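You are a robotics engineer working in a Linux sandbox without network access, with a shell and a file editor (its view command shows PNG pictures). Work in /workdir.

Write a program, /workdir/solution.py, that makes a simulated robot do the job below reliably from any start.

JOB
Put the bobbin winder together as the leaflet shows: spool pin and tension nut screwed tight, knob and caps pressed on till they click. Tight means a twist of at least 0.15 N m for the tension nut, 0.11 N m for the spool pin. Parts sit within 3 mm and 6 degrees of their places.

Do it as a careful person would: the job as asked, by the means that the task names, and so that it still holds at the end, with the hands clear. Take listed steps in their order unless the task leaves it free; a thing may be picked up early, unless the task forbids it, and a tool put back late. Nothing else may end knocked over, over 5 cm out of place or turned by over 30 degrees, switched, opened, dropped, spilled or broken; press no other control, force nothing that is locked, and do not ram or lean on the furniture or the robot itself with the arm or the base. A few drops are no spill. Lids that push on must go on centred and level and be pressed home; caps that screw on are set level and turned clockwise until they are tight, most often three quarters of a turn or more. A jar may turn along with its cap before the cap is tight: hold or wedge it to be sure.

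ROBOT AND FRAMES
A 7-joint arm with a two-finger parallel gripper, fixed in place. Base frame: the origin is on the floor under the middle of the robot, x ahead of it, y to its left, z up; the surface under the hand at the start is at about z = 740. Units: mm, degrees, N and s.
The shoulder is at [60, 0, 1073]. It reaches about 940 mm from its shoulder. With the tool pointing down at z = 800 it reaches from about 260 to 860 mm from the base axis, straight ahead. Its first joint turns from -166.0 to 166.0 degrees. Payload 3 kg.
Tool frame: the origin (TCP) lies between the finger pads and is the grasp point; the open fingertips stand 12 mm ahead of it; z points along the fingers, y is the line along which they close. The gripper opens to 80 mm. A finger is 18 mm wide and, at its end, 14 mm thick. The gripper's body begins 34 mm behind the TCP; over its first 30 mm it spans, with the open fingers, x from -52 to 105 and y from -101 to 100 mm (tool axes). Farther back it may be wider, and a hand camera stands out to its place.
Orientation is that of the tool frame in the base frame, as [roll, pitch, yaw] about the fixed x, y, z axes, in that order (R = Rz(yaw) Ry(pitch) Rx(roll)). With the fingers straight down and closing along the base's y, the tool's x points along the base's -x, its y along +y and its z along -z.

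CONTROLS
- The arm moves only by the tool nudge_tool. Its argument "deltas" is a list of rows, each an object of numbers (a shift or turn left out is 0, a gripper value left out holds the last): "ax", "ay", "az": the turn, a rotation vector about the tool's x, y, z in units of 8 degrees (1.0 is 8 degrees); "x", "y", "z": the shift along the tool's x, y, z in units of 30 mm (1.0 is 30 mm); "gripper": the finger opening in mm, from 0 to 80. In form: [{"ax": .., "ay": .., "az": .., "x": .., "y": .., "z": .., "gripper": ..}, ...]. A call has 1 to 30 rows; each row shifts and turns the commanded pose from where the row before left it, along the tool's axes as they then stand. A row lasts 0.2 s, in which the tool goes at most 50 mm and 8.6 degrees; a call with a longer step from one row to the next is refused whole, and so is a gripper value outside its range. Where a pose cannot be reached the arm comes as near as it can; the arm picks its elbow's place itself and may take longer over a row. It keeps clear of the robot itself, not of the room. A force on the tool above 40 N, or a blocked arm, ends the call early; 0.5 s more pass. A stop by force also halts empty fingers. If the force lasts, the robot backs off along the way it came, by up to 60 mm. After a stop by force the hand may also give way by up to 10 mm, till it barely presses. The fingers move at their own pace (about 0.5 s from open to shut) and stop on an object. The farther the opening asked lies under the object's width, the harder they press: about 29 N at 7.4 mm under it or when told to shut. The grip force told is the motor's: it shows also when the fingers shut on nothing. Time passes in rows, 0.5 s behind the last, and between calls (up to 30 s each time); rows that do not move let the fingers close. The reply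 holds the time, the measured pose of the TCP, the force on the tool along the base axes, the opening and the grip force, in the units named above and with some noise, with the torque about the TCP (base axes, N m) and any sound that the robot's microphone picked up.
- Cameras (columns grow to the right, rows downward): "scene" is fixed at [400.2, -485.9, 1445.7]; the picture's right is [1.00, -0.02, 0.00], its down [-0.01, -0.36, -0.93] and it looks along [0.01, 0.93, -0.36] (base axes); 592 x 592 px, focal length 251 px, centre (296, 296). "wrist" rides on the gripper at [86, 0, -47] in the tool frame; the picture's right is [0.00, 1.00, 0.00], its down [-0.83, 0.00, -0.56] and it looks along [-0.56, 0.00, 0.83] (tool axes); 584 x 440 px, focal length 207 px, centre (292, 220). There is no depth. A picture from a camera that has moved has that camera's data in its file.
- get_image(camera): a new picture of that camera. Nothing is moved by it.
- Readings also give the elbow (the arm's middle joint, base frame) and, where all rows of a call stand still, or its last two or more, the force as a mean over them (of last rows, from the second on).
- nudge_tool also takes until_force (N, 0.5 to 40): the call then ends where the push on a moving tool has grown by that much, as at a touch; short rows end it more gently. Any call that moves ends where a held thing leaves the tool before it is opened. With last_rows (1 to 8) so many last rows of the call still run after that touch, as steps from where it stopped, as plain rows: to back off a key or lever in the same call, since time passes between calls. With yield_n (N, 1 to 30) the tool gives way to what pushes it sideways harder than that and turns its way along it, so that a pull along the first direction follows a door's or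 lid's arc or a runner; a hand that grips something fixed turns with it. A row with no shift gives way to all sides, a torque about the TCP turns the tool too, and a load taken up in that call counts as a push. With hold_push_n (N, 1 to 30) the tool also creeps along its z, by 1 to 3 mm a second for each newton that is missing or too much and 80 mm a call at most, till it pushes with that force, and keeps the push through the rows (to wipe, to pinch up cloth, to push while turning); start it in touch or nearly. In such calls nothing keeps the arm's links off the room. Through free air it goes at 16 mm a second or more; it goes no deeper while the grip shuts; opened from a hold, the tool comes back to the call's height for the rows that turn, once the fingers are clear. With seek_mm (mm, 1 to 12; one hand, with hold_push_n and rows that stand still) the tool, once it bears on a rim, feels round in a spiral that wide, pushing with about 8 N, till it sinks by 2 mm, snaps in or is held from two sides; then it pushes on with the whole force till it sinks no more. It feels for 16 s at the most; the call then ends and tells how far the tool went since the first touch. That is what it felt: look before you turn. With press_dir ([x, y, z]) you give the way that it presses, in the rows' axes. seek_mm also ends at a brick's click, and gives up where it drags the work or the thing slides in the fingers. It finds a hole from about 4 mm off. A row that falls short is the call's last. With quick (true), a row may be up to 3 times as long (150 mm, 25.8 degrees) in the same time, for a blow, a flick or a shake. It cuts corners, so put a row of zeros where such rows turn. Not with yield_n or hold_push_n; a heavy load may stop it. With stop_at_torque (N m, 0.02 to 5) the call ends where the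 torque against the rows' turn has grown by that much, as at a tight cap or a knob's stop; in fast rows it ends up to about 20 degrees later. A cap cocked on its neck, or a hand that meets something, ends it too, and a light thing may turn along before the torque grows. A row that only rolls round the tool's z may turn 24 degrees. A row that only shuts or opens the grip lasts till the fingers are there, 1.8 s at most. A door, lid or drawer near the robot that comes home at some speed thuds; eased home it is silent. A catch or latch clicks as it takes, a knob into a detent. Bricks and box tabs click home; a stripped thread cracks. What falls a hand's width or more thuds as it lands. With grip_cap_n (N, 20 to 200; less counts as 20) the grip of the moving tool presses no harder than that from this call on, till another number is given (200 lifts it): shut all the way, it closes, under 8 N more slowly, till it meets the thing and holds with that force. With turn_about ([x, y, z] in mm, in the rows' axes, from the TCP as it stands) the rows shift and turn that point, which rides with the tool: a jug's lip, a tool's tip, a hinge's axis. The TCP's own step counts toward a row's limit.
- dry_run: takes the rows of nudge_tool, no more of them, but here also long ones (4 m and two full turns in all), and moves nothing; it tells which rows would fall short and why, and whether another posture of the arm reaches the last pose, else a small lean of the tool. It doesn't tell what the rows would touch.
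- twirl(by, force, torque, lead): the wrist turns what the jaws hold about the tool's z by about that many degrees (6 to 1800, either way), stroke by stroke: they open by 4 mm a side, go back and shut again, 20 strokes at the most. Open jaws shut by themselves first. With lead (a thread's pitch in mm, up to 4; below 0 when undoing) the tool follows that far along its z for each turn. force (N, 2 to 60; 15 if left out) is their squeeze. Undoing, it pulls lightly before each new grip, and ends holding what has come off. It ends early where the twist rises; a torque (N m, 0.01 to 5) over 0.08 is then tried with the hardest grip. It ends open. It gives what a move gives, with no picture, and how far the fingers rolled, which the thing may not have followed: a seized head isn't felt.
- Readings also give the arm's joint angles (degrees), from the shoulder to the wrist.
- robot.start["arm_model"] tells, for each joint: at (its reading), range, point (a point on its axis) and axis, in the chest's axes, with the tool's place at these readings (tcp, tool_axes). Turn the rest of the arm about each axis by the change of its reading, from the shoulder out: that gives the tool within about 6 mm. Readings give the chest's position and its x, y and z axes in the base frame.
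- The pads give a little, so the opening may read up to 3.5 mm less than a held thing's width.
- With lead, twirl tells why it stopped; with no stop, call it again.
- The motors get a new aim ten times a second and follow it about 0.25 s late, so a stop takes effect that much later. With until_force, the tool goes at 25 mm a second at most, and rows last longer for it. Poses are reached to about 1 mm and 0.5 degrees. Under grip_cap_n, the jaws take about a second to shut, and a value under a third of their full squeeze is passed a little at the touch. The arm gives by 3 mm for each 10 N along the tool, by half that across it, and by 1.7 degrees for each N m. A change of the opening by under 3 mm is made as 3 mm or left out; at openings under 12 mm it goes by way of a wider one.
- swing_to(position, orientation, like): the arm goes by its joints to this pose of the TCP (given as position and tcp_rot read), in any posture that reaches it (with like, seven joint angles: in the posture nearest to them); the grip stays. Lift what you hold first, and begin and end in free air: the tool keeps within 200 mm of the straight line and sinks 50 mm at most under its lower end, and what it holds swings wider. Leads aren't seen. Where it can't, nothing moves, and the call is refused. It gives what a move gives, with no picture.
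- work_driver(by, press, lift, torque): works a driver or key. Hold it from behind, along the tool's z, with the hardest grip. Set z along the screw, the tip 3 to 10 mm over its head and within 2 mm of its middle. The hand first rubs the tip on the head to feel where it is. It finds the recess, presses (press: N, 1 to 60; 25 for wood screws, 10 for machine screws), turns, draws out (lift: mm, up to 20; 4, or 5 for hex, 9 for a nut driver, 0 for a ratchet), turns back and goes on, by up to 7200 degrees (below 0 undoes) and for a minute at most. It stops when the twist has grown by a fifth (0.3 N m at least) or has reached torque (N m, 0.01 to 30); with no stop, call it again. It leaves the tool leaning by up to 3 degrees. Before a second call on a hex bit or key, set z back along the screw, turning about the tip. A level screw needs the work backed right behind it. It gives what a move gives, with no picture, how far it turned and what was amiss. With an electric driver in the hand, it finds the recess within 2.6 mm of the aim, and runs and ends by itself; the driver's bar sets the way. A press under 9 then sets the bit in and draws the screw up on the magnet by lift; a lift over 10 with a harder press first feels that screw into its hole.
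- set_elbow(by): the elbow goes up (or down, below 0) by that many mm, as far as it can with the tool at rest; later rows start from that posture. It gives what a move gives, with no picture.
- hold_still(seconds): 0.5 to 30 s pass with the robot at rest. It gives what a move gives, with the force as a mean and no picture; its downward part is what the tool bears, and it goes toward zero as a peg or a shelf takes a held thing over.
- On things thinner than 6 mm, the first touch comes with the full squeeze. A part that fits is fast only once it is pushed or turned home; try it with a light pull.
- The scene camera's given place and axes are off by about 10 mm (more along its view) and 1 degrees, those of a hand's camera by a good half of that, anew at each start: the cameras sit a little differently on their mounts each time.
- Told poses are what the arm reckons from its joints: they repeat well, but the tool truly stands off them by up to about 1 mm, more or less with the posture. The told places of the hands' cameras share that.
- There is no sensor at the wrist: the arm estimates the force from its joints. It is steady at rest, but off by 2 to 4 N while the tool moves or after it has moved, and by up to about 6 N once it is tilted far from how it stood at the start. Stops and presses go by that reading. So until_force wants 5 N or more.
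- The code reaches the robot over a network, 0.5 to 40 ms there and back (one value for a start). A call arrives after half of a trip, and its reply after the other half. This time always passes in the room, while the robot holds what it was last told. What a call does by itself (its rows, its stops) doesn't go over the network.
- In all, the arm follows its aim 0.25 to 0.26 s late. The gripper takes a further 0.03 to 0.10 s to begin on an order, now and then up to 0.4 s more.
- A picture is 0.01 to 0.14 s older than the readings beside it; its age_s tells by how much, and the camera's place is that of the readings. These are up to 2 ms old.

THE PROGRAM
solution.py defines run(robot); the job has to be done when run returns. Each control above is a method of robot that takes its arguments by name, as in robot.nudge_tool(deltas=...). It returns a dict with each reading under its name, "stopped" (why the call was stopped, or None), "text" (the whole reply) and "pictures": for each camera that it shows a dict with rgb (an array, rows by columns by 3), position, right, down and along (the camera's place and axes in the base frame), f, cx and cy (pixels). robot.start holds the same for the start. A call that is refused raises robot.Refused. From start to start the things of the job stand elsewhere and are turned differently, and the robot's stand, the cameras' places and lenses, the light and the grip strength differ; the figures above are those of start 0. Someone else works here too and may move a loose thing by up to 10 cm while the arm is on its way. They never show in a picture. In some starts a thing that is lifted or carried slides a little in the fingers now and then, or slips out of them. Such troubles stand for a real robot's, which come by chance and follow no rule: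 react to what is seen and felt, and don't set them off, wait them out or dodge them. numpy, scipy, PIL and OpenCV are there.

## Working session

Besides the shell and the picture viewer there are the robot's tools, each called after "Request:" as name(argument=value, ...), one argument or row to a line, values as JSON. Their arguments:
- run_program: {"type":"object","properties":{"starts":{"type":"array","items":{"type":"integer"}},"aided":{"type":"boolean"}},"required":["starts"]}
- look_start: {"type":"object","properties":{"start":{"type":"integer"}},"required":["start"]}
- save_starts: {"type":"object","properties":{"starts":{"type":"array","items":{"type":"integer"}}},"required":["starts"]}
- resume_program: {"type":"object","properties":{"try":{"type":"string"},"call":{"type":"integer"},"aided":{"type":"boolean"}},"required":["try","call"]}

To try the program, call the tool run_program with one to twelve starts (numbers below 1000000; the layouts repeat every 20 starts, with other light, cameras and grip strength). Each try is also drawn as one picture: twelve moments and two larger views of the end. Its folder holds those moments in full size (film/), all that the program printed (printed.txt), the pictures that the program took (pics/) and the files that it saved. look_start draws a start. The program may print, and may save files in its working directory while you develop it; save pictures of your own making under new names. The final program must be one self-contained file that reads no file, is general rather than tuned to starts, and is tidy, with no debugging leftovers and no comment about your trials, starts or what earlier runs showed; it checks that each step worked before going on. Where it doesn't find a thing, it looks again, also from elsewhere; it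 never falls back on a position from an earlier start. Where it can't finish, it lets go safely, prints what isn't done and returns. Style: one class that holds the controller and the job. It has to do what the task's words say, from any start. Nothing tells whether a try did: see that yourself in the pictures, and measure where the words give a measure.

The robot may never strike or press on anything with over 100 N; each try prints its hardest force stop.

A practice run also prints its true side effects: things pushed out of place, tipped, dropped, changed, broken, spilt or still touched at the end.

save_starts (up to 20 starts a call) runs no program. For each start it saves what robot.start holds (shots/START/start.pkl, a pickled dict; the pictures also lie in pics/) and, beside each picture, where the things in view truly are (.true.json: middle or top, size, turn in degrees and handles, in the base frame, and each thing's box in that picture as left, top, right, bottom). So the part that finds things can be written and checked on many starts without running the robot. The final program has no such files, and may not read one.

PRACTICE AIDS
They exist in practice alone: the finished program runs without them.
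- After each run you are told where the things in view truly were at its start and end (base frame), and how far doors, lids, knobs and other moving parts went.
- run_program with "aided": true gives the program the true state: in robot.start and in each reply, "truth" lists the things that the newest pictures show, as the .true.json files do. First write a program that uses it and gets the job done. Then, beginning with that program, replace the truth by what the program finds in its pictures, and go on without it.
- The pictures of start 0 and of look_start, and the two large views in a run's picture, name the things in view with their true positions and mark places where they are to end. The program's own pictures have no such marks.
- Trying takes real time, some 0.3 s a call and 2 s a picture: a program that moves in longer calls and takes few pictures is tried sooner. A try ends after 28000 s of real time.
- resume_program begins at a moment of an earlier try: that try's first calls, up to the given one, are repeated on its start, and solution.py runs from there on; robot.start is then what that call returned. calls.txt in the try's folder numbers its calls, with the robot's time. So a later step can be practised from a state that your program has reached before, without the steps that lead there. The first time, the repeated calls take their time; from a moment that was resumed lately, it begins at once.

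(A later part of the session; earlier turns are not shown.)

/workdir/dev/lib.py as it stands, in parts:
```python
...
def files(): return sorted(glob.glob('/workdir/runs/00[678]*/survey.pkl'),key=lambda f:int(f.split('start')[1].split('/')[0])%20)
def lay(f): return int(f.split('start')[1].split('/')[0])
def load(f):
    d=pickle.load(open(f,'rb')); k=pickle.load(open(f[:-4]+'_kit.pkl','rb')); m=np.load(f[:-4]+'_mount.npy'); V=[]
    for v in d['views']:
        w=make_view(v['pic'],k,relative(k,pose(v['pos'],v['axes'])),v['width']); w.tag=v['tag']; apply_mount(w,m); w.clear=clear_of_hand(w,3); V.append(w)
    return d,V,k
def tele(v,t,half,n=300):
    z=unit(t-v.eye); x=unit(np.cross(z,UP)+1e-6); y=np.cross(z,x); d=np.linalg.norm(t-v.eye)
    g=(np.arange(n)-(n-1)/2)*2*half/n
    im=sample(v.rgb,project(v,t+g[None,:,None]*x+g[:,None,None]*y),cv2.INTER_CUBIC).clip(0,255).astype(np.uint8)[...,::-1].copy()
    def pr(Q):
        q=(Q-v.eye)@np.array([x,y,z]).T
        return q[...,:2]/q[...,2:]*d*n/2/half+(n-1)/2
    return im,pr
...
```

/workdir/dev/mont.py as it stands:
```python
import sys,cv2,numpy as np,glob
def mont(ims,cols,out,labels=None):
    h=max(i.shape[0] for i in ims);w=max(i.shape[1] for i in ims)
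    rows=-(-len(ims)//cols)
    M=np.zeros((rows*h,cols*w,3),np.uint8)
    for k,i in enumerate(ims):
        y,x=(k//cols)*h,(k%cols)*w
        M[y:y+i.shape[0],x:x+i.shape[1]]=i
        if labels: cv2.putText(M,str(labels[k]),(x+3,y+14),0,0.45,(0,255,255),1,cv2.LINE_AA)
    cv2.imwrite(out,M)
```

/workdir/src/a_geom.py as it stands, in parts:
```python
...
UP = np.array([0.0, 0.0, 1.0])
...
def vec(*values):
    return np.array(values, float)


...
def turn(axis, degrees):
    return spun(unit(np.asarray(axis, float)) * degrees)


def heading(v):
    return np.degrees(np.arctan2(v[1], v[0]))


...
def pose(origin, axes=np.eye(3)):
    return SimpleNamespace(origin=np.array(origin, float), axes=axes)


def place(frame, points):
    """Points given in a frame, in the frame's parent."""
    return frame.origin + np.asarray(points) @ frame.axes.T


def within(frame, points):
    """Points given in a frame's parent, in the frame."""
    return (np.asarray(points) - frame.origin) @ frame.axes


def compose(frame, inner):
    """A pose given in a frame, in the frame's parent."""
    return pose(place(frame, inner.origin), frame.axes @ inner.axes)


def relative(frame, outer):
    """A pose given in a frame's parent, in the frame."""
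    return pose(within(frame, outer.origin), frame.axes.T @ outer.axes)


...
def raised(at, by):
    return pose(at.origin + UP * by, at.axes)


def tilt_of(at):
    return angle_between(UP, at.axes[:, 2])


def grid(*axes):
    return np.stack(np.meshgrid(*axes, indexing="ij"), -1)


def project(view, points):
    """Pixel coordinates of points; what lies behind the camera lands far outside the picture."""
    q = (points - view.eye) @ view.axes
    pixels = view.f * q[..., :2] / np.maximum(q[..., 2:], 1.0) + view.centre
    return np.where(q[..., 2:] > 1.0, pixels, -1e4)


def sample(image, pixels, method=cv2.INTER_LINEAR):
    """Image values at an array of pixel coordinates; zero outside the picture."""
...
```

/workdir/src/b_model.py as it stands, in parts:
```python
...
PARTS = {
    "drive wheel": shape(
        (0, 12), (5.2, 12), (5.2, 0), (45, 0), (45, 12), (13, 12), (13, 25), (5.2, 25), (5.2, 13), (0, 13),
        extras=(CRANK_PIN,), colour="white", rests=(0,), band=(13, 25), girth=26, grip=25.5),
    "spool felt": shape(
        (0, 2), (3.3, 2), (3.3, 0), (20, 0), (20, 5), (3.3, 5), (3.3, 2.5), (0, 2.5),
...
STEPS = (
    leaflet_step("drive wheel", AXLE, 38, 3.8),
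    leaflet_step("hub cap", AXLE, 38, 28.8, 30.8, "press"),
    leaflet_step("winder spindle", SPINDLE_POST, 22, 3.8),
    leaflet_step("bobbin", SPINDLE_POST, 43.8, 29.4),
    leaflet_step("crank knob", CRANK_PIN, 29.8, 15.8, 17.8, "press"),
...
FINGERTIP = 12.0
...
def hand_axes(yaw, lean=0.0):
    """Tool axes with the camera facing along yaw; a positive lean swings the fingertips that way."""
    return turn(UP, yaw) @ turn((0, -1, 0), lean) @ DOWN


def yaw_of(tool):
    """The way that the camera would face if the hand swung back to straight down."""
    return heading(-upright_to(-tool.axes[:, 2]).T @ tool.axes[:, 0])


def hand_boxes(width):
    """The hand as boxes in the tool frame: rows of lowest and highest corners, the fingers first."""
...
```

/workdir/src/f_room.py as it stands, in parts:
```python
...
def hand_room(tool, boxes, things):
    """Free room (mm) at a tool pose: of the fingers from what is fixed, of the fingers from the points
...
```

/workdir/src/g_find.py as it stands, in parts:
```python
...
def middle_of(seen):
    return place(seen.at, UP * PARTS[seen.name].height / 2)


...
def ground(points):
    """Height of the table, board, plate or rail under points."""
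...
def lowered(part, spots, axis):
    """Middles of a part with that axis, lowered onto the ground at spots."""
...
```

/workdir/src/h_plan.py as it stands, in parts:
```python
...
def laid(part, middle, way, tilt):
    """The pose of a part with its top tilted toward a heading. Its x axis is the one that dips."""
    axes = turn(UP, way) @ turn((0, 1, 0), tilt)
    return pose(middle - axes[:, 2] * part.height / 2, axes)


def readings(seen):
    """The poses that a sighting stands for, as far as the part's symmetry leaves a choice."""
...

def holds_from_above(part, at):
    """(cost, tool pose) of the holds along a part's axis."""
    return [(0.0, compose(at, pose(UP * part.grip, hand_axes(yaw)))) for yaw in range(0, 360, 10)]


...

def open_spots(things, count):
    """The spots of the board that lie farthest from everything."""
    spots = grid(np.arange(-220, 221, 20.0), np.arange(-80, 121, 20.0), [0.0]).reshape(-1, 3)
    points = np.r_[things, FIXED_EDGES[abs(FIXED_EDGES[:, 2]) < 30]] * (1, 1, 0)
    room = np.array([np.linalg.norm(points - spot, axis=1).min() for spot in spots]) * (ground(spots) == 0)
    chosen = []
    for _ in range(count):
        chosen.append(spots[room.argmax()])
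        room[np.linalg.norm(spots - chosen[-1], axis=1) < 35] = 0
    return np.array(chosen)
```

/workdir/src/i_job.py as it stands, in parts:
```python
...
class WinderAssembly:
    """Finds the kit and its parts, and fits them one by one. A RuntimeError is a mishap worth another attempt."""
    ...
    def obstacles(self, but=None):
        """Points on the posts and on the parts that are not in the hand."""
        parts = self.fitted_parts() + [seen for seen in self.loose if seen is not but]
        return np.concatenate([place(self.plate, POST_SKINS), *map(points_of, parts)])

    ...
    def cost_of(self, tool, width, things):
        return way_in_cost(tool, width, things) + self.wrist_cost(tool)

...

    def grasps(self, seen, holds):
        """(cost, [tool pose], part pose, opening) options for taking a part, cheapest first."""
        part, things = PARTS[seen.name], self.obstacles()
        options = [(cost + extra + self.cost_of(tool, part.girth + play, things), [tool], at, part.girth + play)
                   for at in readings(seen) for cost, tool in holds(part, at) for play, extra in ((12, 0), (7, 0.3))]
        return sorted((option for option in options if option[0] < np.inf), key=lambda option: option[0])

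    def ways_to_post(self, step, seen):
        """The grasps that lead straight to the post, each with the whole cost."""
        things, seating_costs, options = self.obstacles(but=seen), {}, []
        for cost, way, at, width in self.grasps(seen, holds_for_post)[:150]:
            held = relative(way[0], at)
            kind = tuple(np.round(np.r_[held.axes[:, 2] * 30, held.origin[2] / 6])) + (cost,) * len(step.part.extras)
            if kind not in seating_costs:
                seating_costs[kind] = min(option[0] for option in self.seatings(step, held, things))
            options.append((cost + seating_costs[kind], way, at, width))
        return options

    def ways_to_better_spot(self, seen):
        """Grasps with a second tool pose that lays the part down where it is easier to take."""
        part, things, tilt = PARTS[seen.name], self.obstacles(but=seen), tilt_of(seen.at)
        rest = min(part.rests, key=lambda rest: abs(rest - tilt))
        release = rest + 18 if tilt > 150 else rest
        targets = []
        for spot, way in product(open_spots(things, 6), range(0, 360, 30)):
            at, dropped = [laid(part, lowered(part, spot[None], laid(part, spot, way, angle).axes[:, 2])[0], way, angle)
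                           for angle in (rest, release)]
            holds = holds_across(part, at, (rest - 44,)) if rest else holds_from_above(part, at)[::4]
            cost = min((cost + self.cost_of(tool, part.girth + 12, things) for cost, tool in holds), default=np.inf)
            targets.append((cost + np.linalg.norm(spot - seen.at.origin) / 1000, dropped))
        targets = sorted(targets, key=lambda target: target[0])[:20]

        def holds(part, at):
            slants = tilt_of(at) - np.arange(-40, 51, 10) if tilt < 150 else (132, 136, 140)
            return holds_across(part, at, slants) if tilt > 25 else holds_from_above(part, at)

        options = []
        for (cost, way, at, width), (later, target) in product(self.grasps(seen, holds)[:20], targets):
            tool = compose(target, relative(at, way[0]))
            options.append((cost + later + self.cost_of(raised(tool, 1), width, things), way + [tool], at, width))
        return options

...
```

View /workdir/v/a.png

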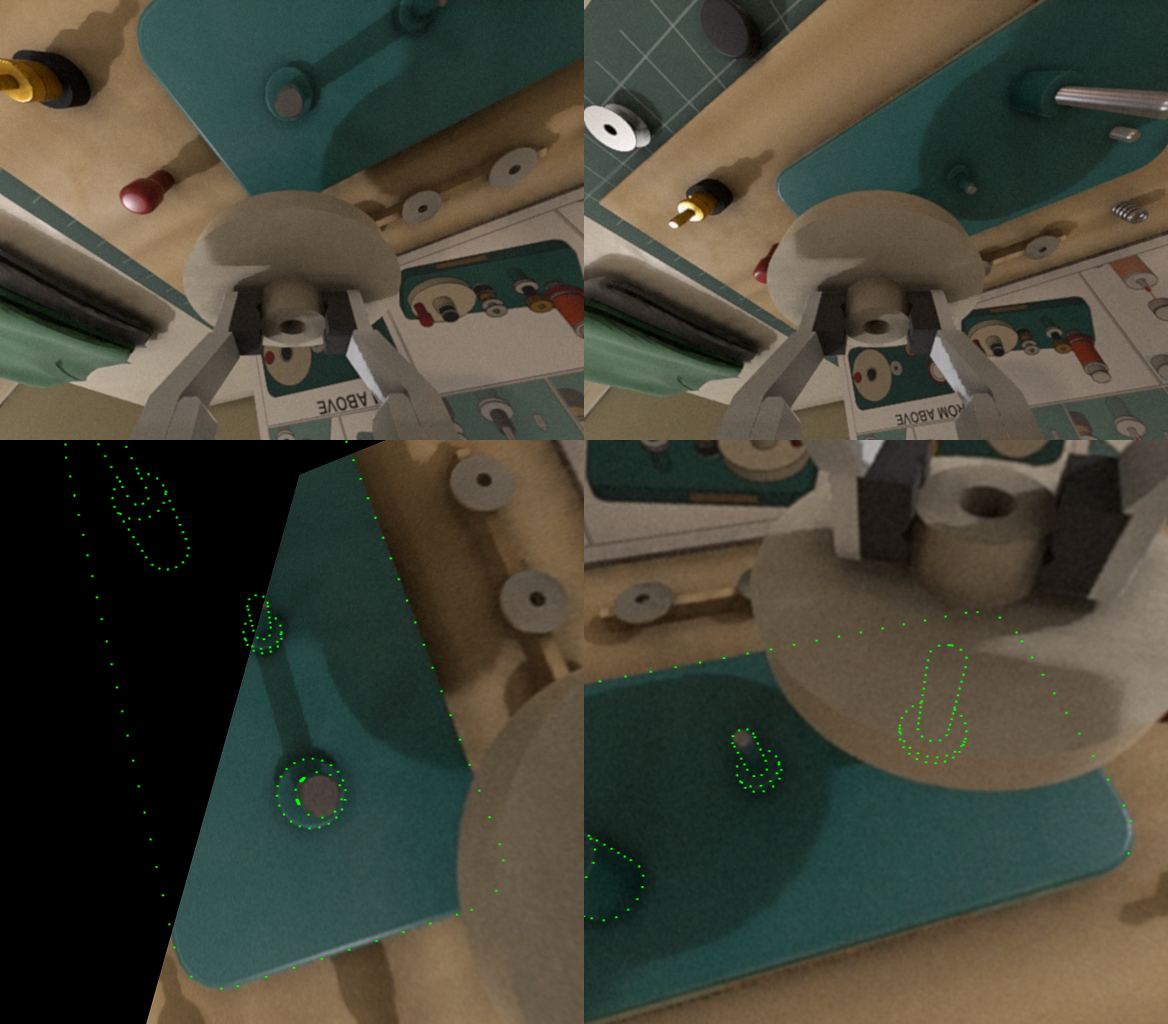

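```bash
cd /workdir && python3 - <<'EOF'
p='src/h_plan.py'; s=open(p).read()
a=s.index('def holds_from_above'); b=s.index('def open_spots')
s=s[:a]+'''def swung(at, about, degrees):
    """A pose turned about the vertical through a point."""
    return compose(pose(about, turn(UP, degrees)), pose(at.origin - about, at.axes))


def clear_of_ground(tool, span):
    """A tool pose, raised as far as the fingertips need on their way to a part that wide."""
    corners = place(tool, grid((-9, 9), np.linspace(-1, 1, 5) * (20 + span / 2), (-6, FINGERTIP)).reshape(-1, 3))
    return raised(tool, max((ground(corners) + 1.3 - corners[:, 2]).max(), 0))


# A hold is (cost, tool pose, the part's pose once it is gripped, the part's width across the open pads).


def holds_from_above(part, at):
    return [(0.0, compose(at, pose(UP * part.grip, hand_axes(yaw))), at, part.girth) for yaw in range(0, 360, 10)]


def holds_across(part, at, slants, cost=0.3):
    """Holds with the hand at these angles to a part's axis, coming from the side opposite to its x axis."""
    (low, high), holds = part.band, []
    band = place(at, UP * np.linspace(low, high, 40)[:, None])
    for slant, back, height in product(slants, (0, 1), np.linspace(low, high, 5)):
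        axes = at.axes @ (hand_axes(180, -slant) if back else hand_axes(0, slant))
        tool = clear_of_ground(pose(place(at, UP * height) - 3 * axes[:, 2], axes), part.girth)
        x, _, z = within(tool, band).T
        length = ((abs(x) < 8.7) & (z > -5.7) & (z < FINGERTIP - 0.3)).mean() * (high - low)
        if length > 4:
            holds.append((cost + 3 * np.exp(-length / 6) + 0.005 * height, tool, at, part.girth))
    return holds


def holds_standing(part, at):
    """Holds along a standing part's axis, and leaning ones for where those have no room."""
    sides = [compose(at, pose((0, 0, 0), turn(UP, way))) for way in range(0, 360, 15) if not part.extras]
    return holds_from_above(part, at) + [hold for side in sides for hold in holds_across(part, side, (12, 30), 1.5)]


def holds_for_post(part, at):
    """Holds in which a part can be turned upright: a fallen one by a hand that leans one way, then the other."""
    tilt = tilt_of(at)
    if tilt < 25:
        return holds_standing(part, at)
    return holds_from_above(part, at) * bool(tilt < 55) + holds_across(part, at, np.arange(max(tilt - 54, 10), 67, 4))


def holds_for_moving(part, at):
    """Any holds that lift a part: also askew ones, in which the closing pads turn it, and ones by its two ends."""
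    tilt = tilt_of(at)
    if tilt < 25:
        return holds_standing(part, at)
    if tilt > 150:
        return holds_across(part, at, (132, 136, 140))
    holds = holds_across(part, at, tilt - np.arange(-40, 51, 10))
    for (cost, tool, _, _), swing in product(holds_across(part, at, tilt - vec(-20, 0, 20)), (-40, -20, 20, 40)):
        span = (part.girth + 18 * np.sin(np.radians(abs(swing)))) / np.cos(np.radians(swing))
        if part.height > 3 * part.girth:
            holds.append((cost + abs(swing) / 30, swung(tool, tool.origin, swing), swung(at, tool.origin, swing), span))
    for side, lean in product((90, -90), (0, 20, -20)) if part.height < 50 and tilt > 75 else ():
        axes = hand_axes(heading(at.axes[:, 2]) + side, lean)
        tool = clear_of_ground(pose(place(at, UP * part.height / 2) - 3 * axes[:, 2], axes), part.height)
        holds.append((1.5, tool, at, part.height + 2))
    return holds


'''+s[b:]
open(p,'w').write(s)

p='src/i_job.py'; s=open(p).read()
a=s.index('    def grasps(self'); b=s.index('    def ways_to_post')
s=s[:a]+'''    def grasps(self, seen, holds_of):
        """(cost, [tool pose], part pose, opening) options for taking a part, cheapest first."""
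        holds = [hold for at in readings(seen) for hold in holds_of(PARTS[seen.name], at)]
        things, options, least = self.obstacles(), [], np.inf
        for cost, tool, at, span in sorted(holds, key=lambda hold: hold[0]):
            if cost > least + 1.2:
                break
            for play, extra in ((12, 0), (7, 0.3)):
                options.append((cost + extra + self.cost_of(tool, span + play, things), [tool], at, span + play))
                least = min(least, options[-1][0])
        return sorted((option for option in options if option[0] < np.inf), key=lambda option: option[0])

'''+s[b:]
s=s.replace("""            cost = min((cost + self.cost_of(tool, part.girth + 12, things) for cost, tool in holds), default=np.inf)
""","""            cost = min((hold[0] + self.cost_of(hold[1], part.girth + 12, things) for hold in holds), default=np.inf)
""")
a=s.index('        targets = sorted(targets'); b=s.index('            tool = compose(target, relative(at, way[0]))')
s=s[:a]+'''        targets, options = sorted(targets, key=lambda target: target[0])[:20], []
        for (cost, way, at, width), (later, target) in product(self.grasps(seen, holds_for_moving)[:20], targets):
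'''+s[b:]
open(p,'w').write(s)
EOF
(python3 dev/plan.py 0 1 2 3 4 5 6 7 8 9 > v/p1.txt & python3 dev/plan.py 10 11 12 13 14 15 16 17 18 19 > v/p2.txt; wait); cat v/p1.txt v/p2.txt
```

```text
 0 spool pin      t 98 MOVE C2.8 pick  143/-10 +12 [ 1. 25. 19.] to [200. -40.   8.] head 0 2s
 0 spool pin      t 98 C2.3 pick   -0/-46 h46 +12 [ 1.  6. 17.] put   50/ 52 c0.5 1s
 0 spool          t 90 C1.6 pick  -92/-38 h39 +12 [ 3.  6. 19.] put   30/ 52 c0.5 2s
 1 bobbin         t 36 C0.8 pick -103/-35 h13 +12 [ 0.  6. 23.] put -160/  0 c0.1 2s
 1 crank knob     t 83 C1.8 pick -121/-38 h31 +12 [ 1.  6. 17.] put  150/ 45 c0.3 2s
 1 spool pin      t 98 MOVE C3.2 pick  122/ 10 +12 [ 1. 25. 14.] to [-180.   -0.    8.] head -120 2s
 1 spool pin      t 98 C2.6 pick -120/-42 h46 +12 [ 1.  6. 13.] put   50/ 56 c0.9 1s
 1 spool          t 90 MOVE C2.6 pick  159/ -0 +12 [ 7. 25.  9.] to [-200.   40.   16.] head -150 2s
 1 spool          t 90 C1.5 pick -150/-42 h39 +12 [ 3.  6. 20.] put   30/ 48 c0.4 3s
 2 spool pin      t 98 MOVE C4.5 pick  117/ 20 +28 [ 1. 25. 15.] to [-180.   -0.    8.] head -120 2s
 2 spool pin      t 98 C2.6 pick -120/-42 h46 +12 [ 1.  6. 13.] put   50/ 56 c0.9 1s
 2 spool cap      t 24 C0.7 pick  -89/-24 h14 +12 [ 1.  6. 25.] put  160/  0 c0.3 0s
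 3 hub cap        t 20 C1.2 pick   81/ 18 h14 +12 [-0.  6. 13.] put  140/  0 c0.3 1s
 3 spool pin      t 98 C2.5 pick -111/-46 h46 +12 [ 1.  6. 12.] put   50/ 52 c0.5 1s
 4 tension spring t  0 C3.3 pick   90/ 12 h17 +12 [4. 6. 9.] put  120/ 12 c0.2 1s
 4 tension spring t  0 MOVE C3.5 pick  -90/-30 +12 [ 2. 11.  9.] to [-200.   60.    7.] head -164 2s
 4 spool pin      t 98 MOVE C3.8 pick  -67/-20 +18 [ 1. 25. 12.] to [-200.   40.    8.] head 180 1s
 4 spool pin      t 98 C2.2 pick -180/-46 h46 +12 [ 1.  6. 17.] put   50/ 52 c0.5 1s
 5 crank knob     t 83 C2.0 pick -119/-34 h31 +12 [ 1.  6. 14.] put  150/ 49 c0.4 1s
 5 tension spring t  0 NO MOVE [-131.93  108.22    7.35]
 6 crank knob     t 83 MOVE C3.7 pick  100/ 20 +28 [ 1. 21. 25.] to [200. -40.   9.] head -0 1s
 6 crank knob     t 83 C1.7 pick   -0/-38 h25 +12 [ 1.  6. 24.] put  170/ 45 c0.3 1s
 6 tension spring t  0 C2.1 pick   80/ -0 h14 +12 [2. 5. 3.] put  160/ -0 c0.5 1s
 6 spool pin      t 98 MOVE C2.4 pick  157/  0 +12 [ 1. 25. 25.] to [-200.  -60.    8.] head -90 2s
 6 spool pin      t 98 C2.3 pick  -90/-46 h46 +12 [ 1.  6. 17.] put   50/ 52 c0.5 1s
 7 crank knob     t 83 C3.4 pick -156/ 18 h22 +12 [1. 6. 5.] put   10/-65 c1.0 0s
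 7 crank knob     t 83 MOVE C2.9 pick   24/ -0 +12 [ 1. 25. 19.] to [-200.  -20.    9.] head 180 2s
 7 crank knob     t 83 C1.6 pick -180/-38 h25 +12 [ 1.  6. 24.] put  170/ 45 c0.3 2s
 7 tension spring t  0 C4.6 pick -135/-30 h17 +7 [2. 1. 5.] put  120/-30 c0.3 1s
 7 tension spring t  0 MOVE C4.6 pick -135/-30 +7 [2. 1. 5.] to [-180.   20.    7.] head -149 2s
 7 spool pin      t 98 MOVE C4.3 pick  108/-20 +18 [ 0. 25.  7.] to [-200.   40.    8.] head 180 2s
 7 spool pin      t 98 C2.2 pick -180/-46 h46 +12 [ 1.  6. 17.] put   40/ 52 c0.5 2s
 8 tension spring t  0 C1.7 pick  120/ -0 h14 +12 [2. 6. 5.] put  150/ -0 c0.5 1s
 8 spool pin      t 98 MOVE C2.5 pick  -95/-10 +12 [ 1. 25. 23.] to [-200.  -60.    8.] head -90 2s
 8 spool pin      t 98 C2.3 pick  -90/-46 h46 +12 [ 1.  6. 17.] put   50/ 52 c0.5 1s
 8 spool cap      t 34 C0.8 pick  178/-34 h14 +12 [ 2.  6. 15.] put  160/  0 c0.3 3s
 9 crank knob     t 83 C2.8 pick   39/-46 h31 +12 [1. 6. 4.] put  160/ 37 c0.2 0s
 9 spool pin      t 98 MOVE C3.0 pick   65/  0 +12 [13. 25. 14.] to [200.  40.   8.] head -0 2s
 9 spool pin      t 98 C2.3 pick   -0/-46 h46 +12 [ 1.  6. 17.] put   40/ 52 c0.5 1s
10 spool pin      t 98 MOVE C2.9 pick  -95/ 10 +12 [ 1. 22. 16.] to [-180.   20.    8.] head 120 2s
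10 spool pin      t 98 C2.6 pick  120/-42 h46 +12 [ 1.  6. 13.] put   50/ 56 c0.9 1s
11 crank knob     t 83 C7.8 pick  -39/-34 h25 +12 [-1.  2.  3.] put  160/ 49 c0.5 0s
11 crank knob     t 83 MOVE C8.8 pick  -39/-30 +12 [-1.  4.  3.] to [-200.   20.    9.] head -150 1s
11 crank knob     t 83 C1.7 pick -150/-38 h28 +12 [ 1.  6. 19.] put  160/ 45 c0.3 1s
11 tension spring t  0 C3.8 pick  -60/-30 h17 +12 [2. 5. 9.] put  120/-30 c0.3 1s
11 tension spring t  0 MOVE C4.0 pick  -60/-30 +12 [2. 5. 9.] to [-200.  -20.    7.] head -160 2s
11 spool pin      t 98 C2.5 pick -120/-46 h56 +12 [ 1.  6. 16.] put   50/ 52 c0.4 1s
11 spool cap      t 34 C0.7 pick  -86/-34 h14 +12 [ 1.  6. 25.] put  150/  0 c0.3 2s
12 spool pin      t 98 MOVE C3.0 pick -133/-10 +12 [ 1. 25. 14.] to [200. -40.   8.] head 0 1s
12 spool pin      t 98 C2.3 pick   -0/-46 h46 +12 [ 1.  6. 17.] put   50/ 52 c0.5 1s
13 crank knob     t 83 MOVE C3.8 pick  -91/-20 +28 [ 1. 11. 25.] to [200.  40.   9.] head 0 1s
13 crank knob     t 83 C1.7 pick   -0/-38 h25 +12 [ 1.  6. 24.] put  170/ 45 c0.3 1s
13 spool pin      t 98 MOVE C4.2 pick -151/-30 +12 [ 1. 25.  5.] to [200.  40.   8.] head -0 1s
13 spool pin      t 98 C2.3 pick   -0/-46 h46 +12 [ 1.  6. 17.] put   20/ 52 c0.6 1s
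13 spool cap      t 29 C0.7 pick  -88/-29 h14 +12 [ 1.  6. 25.] put  150/  0 c0.3 2s
14 hub cap        t 21 C0.7 pick   78/ 19 h14 +12 [ 0.  6. 24.] put  140/ -0 c0.3 0s
14 spool pin      t 98 MOVE C3.1 pick -173/  0 +12 [ 1. 25. 12.] to [200.  40.   8.] head -0 2s
14 spool pin      t 98 C2.3 pick   -0/-46 h46 +12 [ 1.  6. 17.] put   50/ 52 c0.5 1s
15 spool pin      t 98 MOVE C4.4 pick  108/ 20 +18 [ 1. 25. 10.] to [-180.    0.    8.] head -120 1s
15 spool pin      t 98 C2.6 pick -120/-42 h46 +12 [ 1.  6. 13.] put   40/ 56 c0.9 1s
16 hub cap        t 28 C1.4 pick  -92/-28 h14 +12 [-0.  6. 25.] put  140/ -0 c0.3 2s
16 winder spindle t  0 C1.7 pick   70/ -0 h26 +12 [10.  2. 12.] put  180/ -0 c0.7 1s
16 tension spring t  0 C2.0 pick   90/ -0 h14 +12 [2. 6. 4.] put  150/ -0 c0.5 1s
16 spool pin      t 98 MOVE C4.4 pick -140/-20 +18 [ 1. 25. 10.] to [200. -40.   8.] head 0 1s
16 spool pin      t 98 C2.3 pick   -0/-46 h46 +12 [ 1.  6. 17.] put   50/ 52 c0.5 1s
17 hub cap        t 29 C1.0 pick  -91/-28 h14 +12 [-0.  6. 25.] put  140/ -0 c0.3 2s
17 bobbin         t 22 C1.0 pick   89/ 22 h13 +12 [-0.  6. 18.] put -170/ -0 c0.2 0s
17 crank knob     t 83 MOVE C3.1 pick  120/ -0 +12 [ 1. 25. 16.] to [200. -40.   9.] head -0 1s
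17 crank knob     t 83 C1.7 pick   -0/-38 h25 +12 [ 1.  6. 24.] put  170/ 45 c0.3 1s
17 tension spring t  0 C1.6 pick   90/ -0 h14 +12 [2. 6. 6.] put  130/ -0 c0.5 1s
17 spool pin      t 98 MOVE C2.9 pick   73/-20 +12 [ 1. 14. 20.] to [200. -40.   8.] head -0 2s
17 spool pin      t 98 C2.2 pick   -0/-46 h46 +12 [ 1.  6. 17.] put   40/ 52 c0.5 1s
18 hub cap        t 24 C0.8 pick   87/ 24 h14 +12 [ 1.  6. 16.] put  140/ -0 c0.3 0s
18 crank knob     t 83 NO MOVE [-12.88 -82.62   8.84]
18 spool          t 90 C1.5 pick  -94/-38 h39 +12 [ 3.  6. 19.] put   30/ 52 c0.5 2s
18 spool cap      t 37 C1.0 pick  178/-37 h14 +12 [ 2.  6. 12.] put  150/ -0 c0.3 2s
19 spool pin      t 98 MOVE C3.1 pick  -99/-10 +12 [ 1. 25. 13.] to [200. -40.   8.] head -0 2s
19 spool pin      t 98 C2.3 pick   -0/-46 h46 +12 [ 1.  6. 17.] put   40/ 52 c0.5 1s
19 spool cap      t 29 C0.8 pick  -69/-29 h14 +12 [ 3.  6. 23.] put  140/  0 c0.3 2s
```

```bash
cd /workdir && cat > dev/diag.py <<'EOF'
from lib import *
def setup(L,upto):
    class Fake:
        def dry_run(s,**k): return {}
    f=[f for f in files()[1:] if lay(f)%20==L][0]
    k=pickle.load(open(f[:-4]+'_kit.pkl','rb')); R=pickle.load(open(f[:-4]+'_det.pkl','rb'))
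    w=WinderAssembly.__new__(WinderAssembly); w.robot=Fake(); w.kit=k; w.plate=pose((0,0,0)); w.crank=0; w.fitted=[]; w.held=None; w.width=80
    w.tool=pose((0,0,150),hand_axes(90)); w.reply={'joint angles':[0]*7}
    for r in R:
        P=PARTS[r.name]; t=tilt_of(r.at)
        if t<15 or 'spring' in r.name: t=0
        if t>70: t=P.rests[1]
        h=heading(r.at.axes[:,2]) if t else 0; a=laid(P,middle_of(r),h,t); r.at=laid(P,lowered(P,middle_of(r)[None],a.axes[:,2])[0],h,t)
    w.loose=R
    for st in STEPS:
        seen=[r for r in w.loose if r.name==st.name][0]
        if st.name==upto: return w,st,seen,f
        w.loose=[r for r in w.loose if r is not seen]; w.fitted.append(st)
if __name__=='__main__':
    ims=[]
    for L,n in ((5,'tension spring'),(18,'crank knob'),(11,'crank knob'),(7,'tension spring')):
        w,st,seen,f=setup(L,n); P=st.part
        print(L,n,middle_of(seen),heading(seen.at.axes[:,2]),[(r.name,middle_of(r).round(0).tolist()) for r in w.loose if np.linalg.norm(middle_of(r)-middle_of(seen))<130 and r is not seen])
        H=[(hand_room(t,hand_boxes(sp+7),w.obstacles()),t,sp) for at in readings(seen) for c,t,a,sp in holds_for_moving(P,at)]
        H.sort(key=lambda h:-min(h[0]-(-1,.8,3)))
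        for r,t,sp in H[:4]: print('   ',r,'yaw %.0f lean %.0f span %.0f'%(yaw_of(t),-np.degrees(np.arcsin(t.axes[2,0])),sp),t.origin)
        d,V,k=load(f); v=min([v for v in V if v.tag=='survey'],key=lambda v:np.linalg.norm(v.eye-middle_of(seen))+1000*(sample(v.clear,project(v,middle_of(seen)[None]))[0]==0))
        ims.append(tele(v,middle_of(seen),90,450)[0])
    cv2.imwrite('v/a.png',np.vstack([np.hstack(ims[:2]),np.hstack(ims[2:])]))
EOF
python3 dev/diag.py
```

```text
5 tension spring [-131.93  108.22    7.35] 0.0 [('spool', [-188.0, 16.0, 22.0]), ('spool cap', [-235.0, 88.0, 7.0]), ('spool pin', [-165.0, 79.0, 38.0])]
    [-0.08  3.5   2.14] yaw 90 lean -12 span 13 [-131.93  108.84   14.91]
    [-0.08  3.5   2.14] yaw 90 lean -12 span 13 [-131.93  108.84   14.91]
    [-0.08  3.5   2.14] yaw 90 lean -12 span 13 [-131.93  108.84   14.91]
    [-0.08  3.5   2.14] yaw 90 lean -12 span 13 [-131.93  108.84   14.91]
18 crank knob [-12.88 -82.62   8.84] 125.58112600224662 []
    [-2.25  3.81 -0.75] yaw -144 lean -20 span 35 [-13.72 -83.22  29.5 ]
    [-2.25  3.81 -0.75] yaw 36 lean 20 span 35 [-13.72 -83.22  29.5 ]
    [ 1.3   5.34 -3.7 ] yaw -144 lean -0 span 35 [-12.88 -82.62  33.3 ]
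    [ 1.3   5.34 -3.7 ] yaw 36 lean -0 span 35 [-12.88 -82.62  33.3 ]
11 crank knob [-81.11 102.92   8.84] -38.944877431967576 [('spool', [-201.0, 114.0, 22.0]), ('tension nut', [-138.0, 23.0, 7.0]), ('tension disc', [-40.0, 105.0, 12.0]), ('tension disc', [15.0, 105.0, 12.0]), ('tension spring', [-150.0, 116.0, 7.0])]
    [-1.32  3.5   3.49] yaw -39 lean -30 span 19 [-77.24  99.79  16.19]
    [1.3  3.44 1.77] yaw 51 lean 20 span 35 [-81.76 102.12  15.65]
    [1.3  3.44 1.77] yaw -129 lean -20 span 35 [-81.76 102.12  15.65]
    [-3.32  1.71  4.97] yaw -39 lean -30 span 19 [-75.12  98.07  16.19]
7 tension spring [-151.    114.91    7.35] 0.0 [('spool pin', [-117.0, 93.0, 8.0])]
    [2.21 1.11 5.26] yaw -135 lean -30 span 13 [-152.06  113.85   17.1 ]
    [1.3  0.85 4.48] yaw -135 lean -30 span 13 [-152.06  113.85   16.19]
    [1.3  0.85 4.48] yaw -135 lean -30 span 13 [-152.06  113.85   16.19]
    [1.3  0.85 4.48] yaw -135 lean -30 span 13 [-152.06  113.85   16.19]
```

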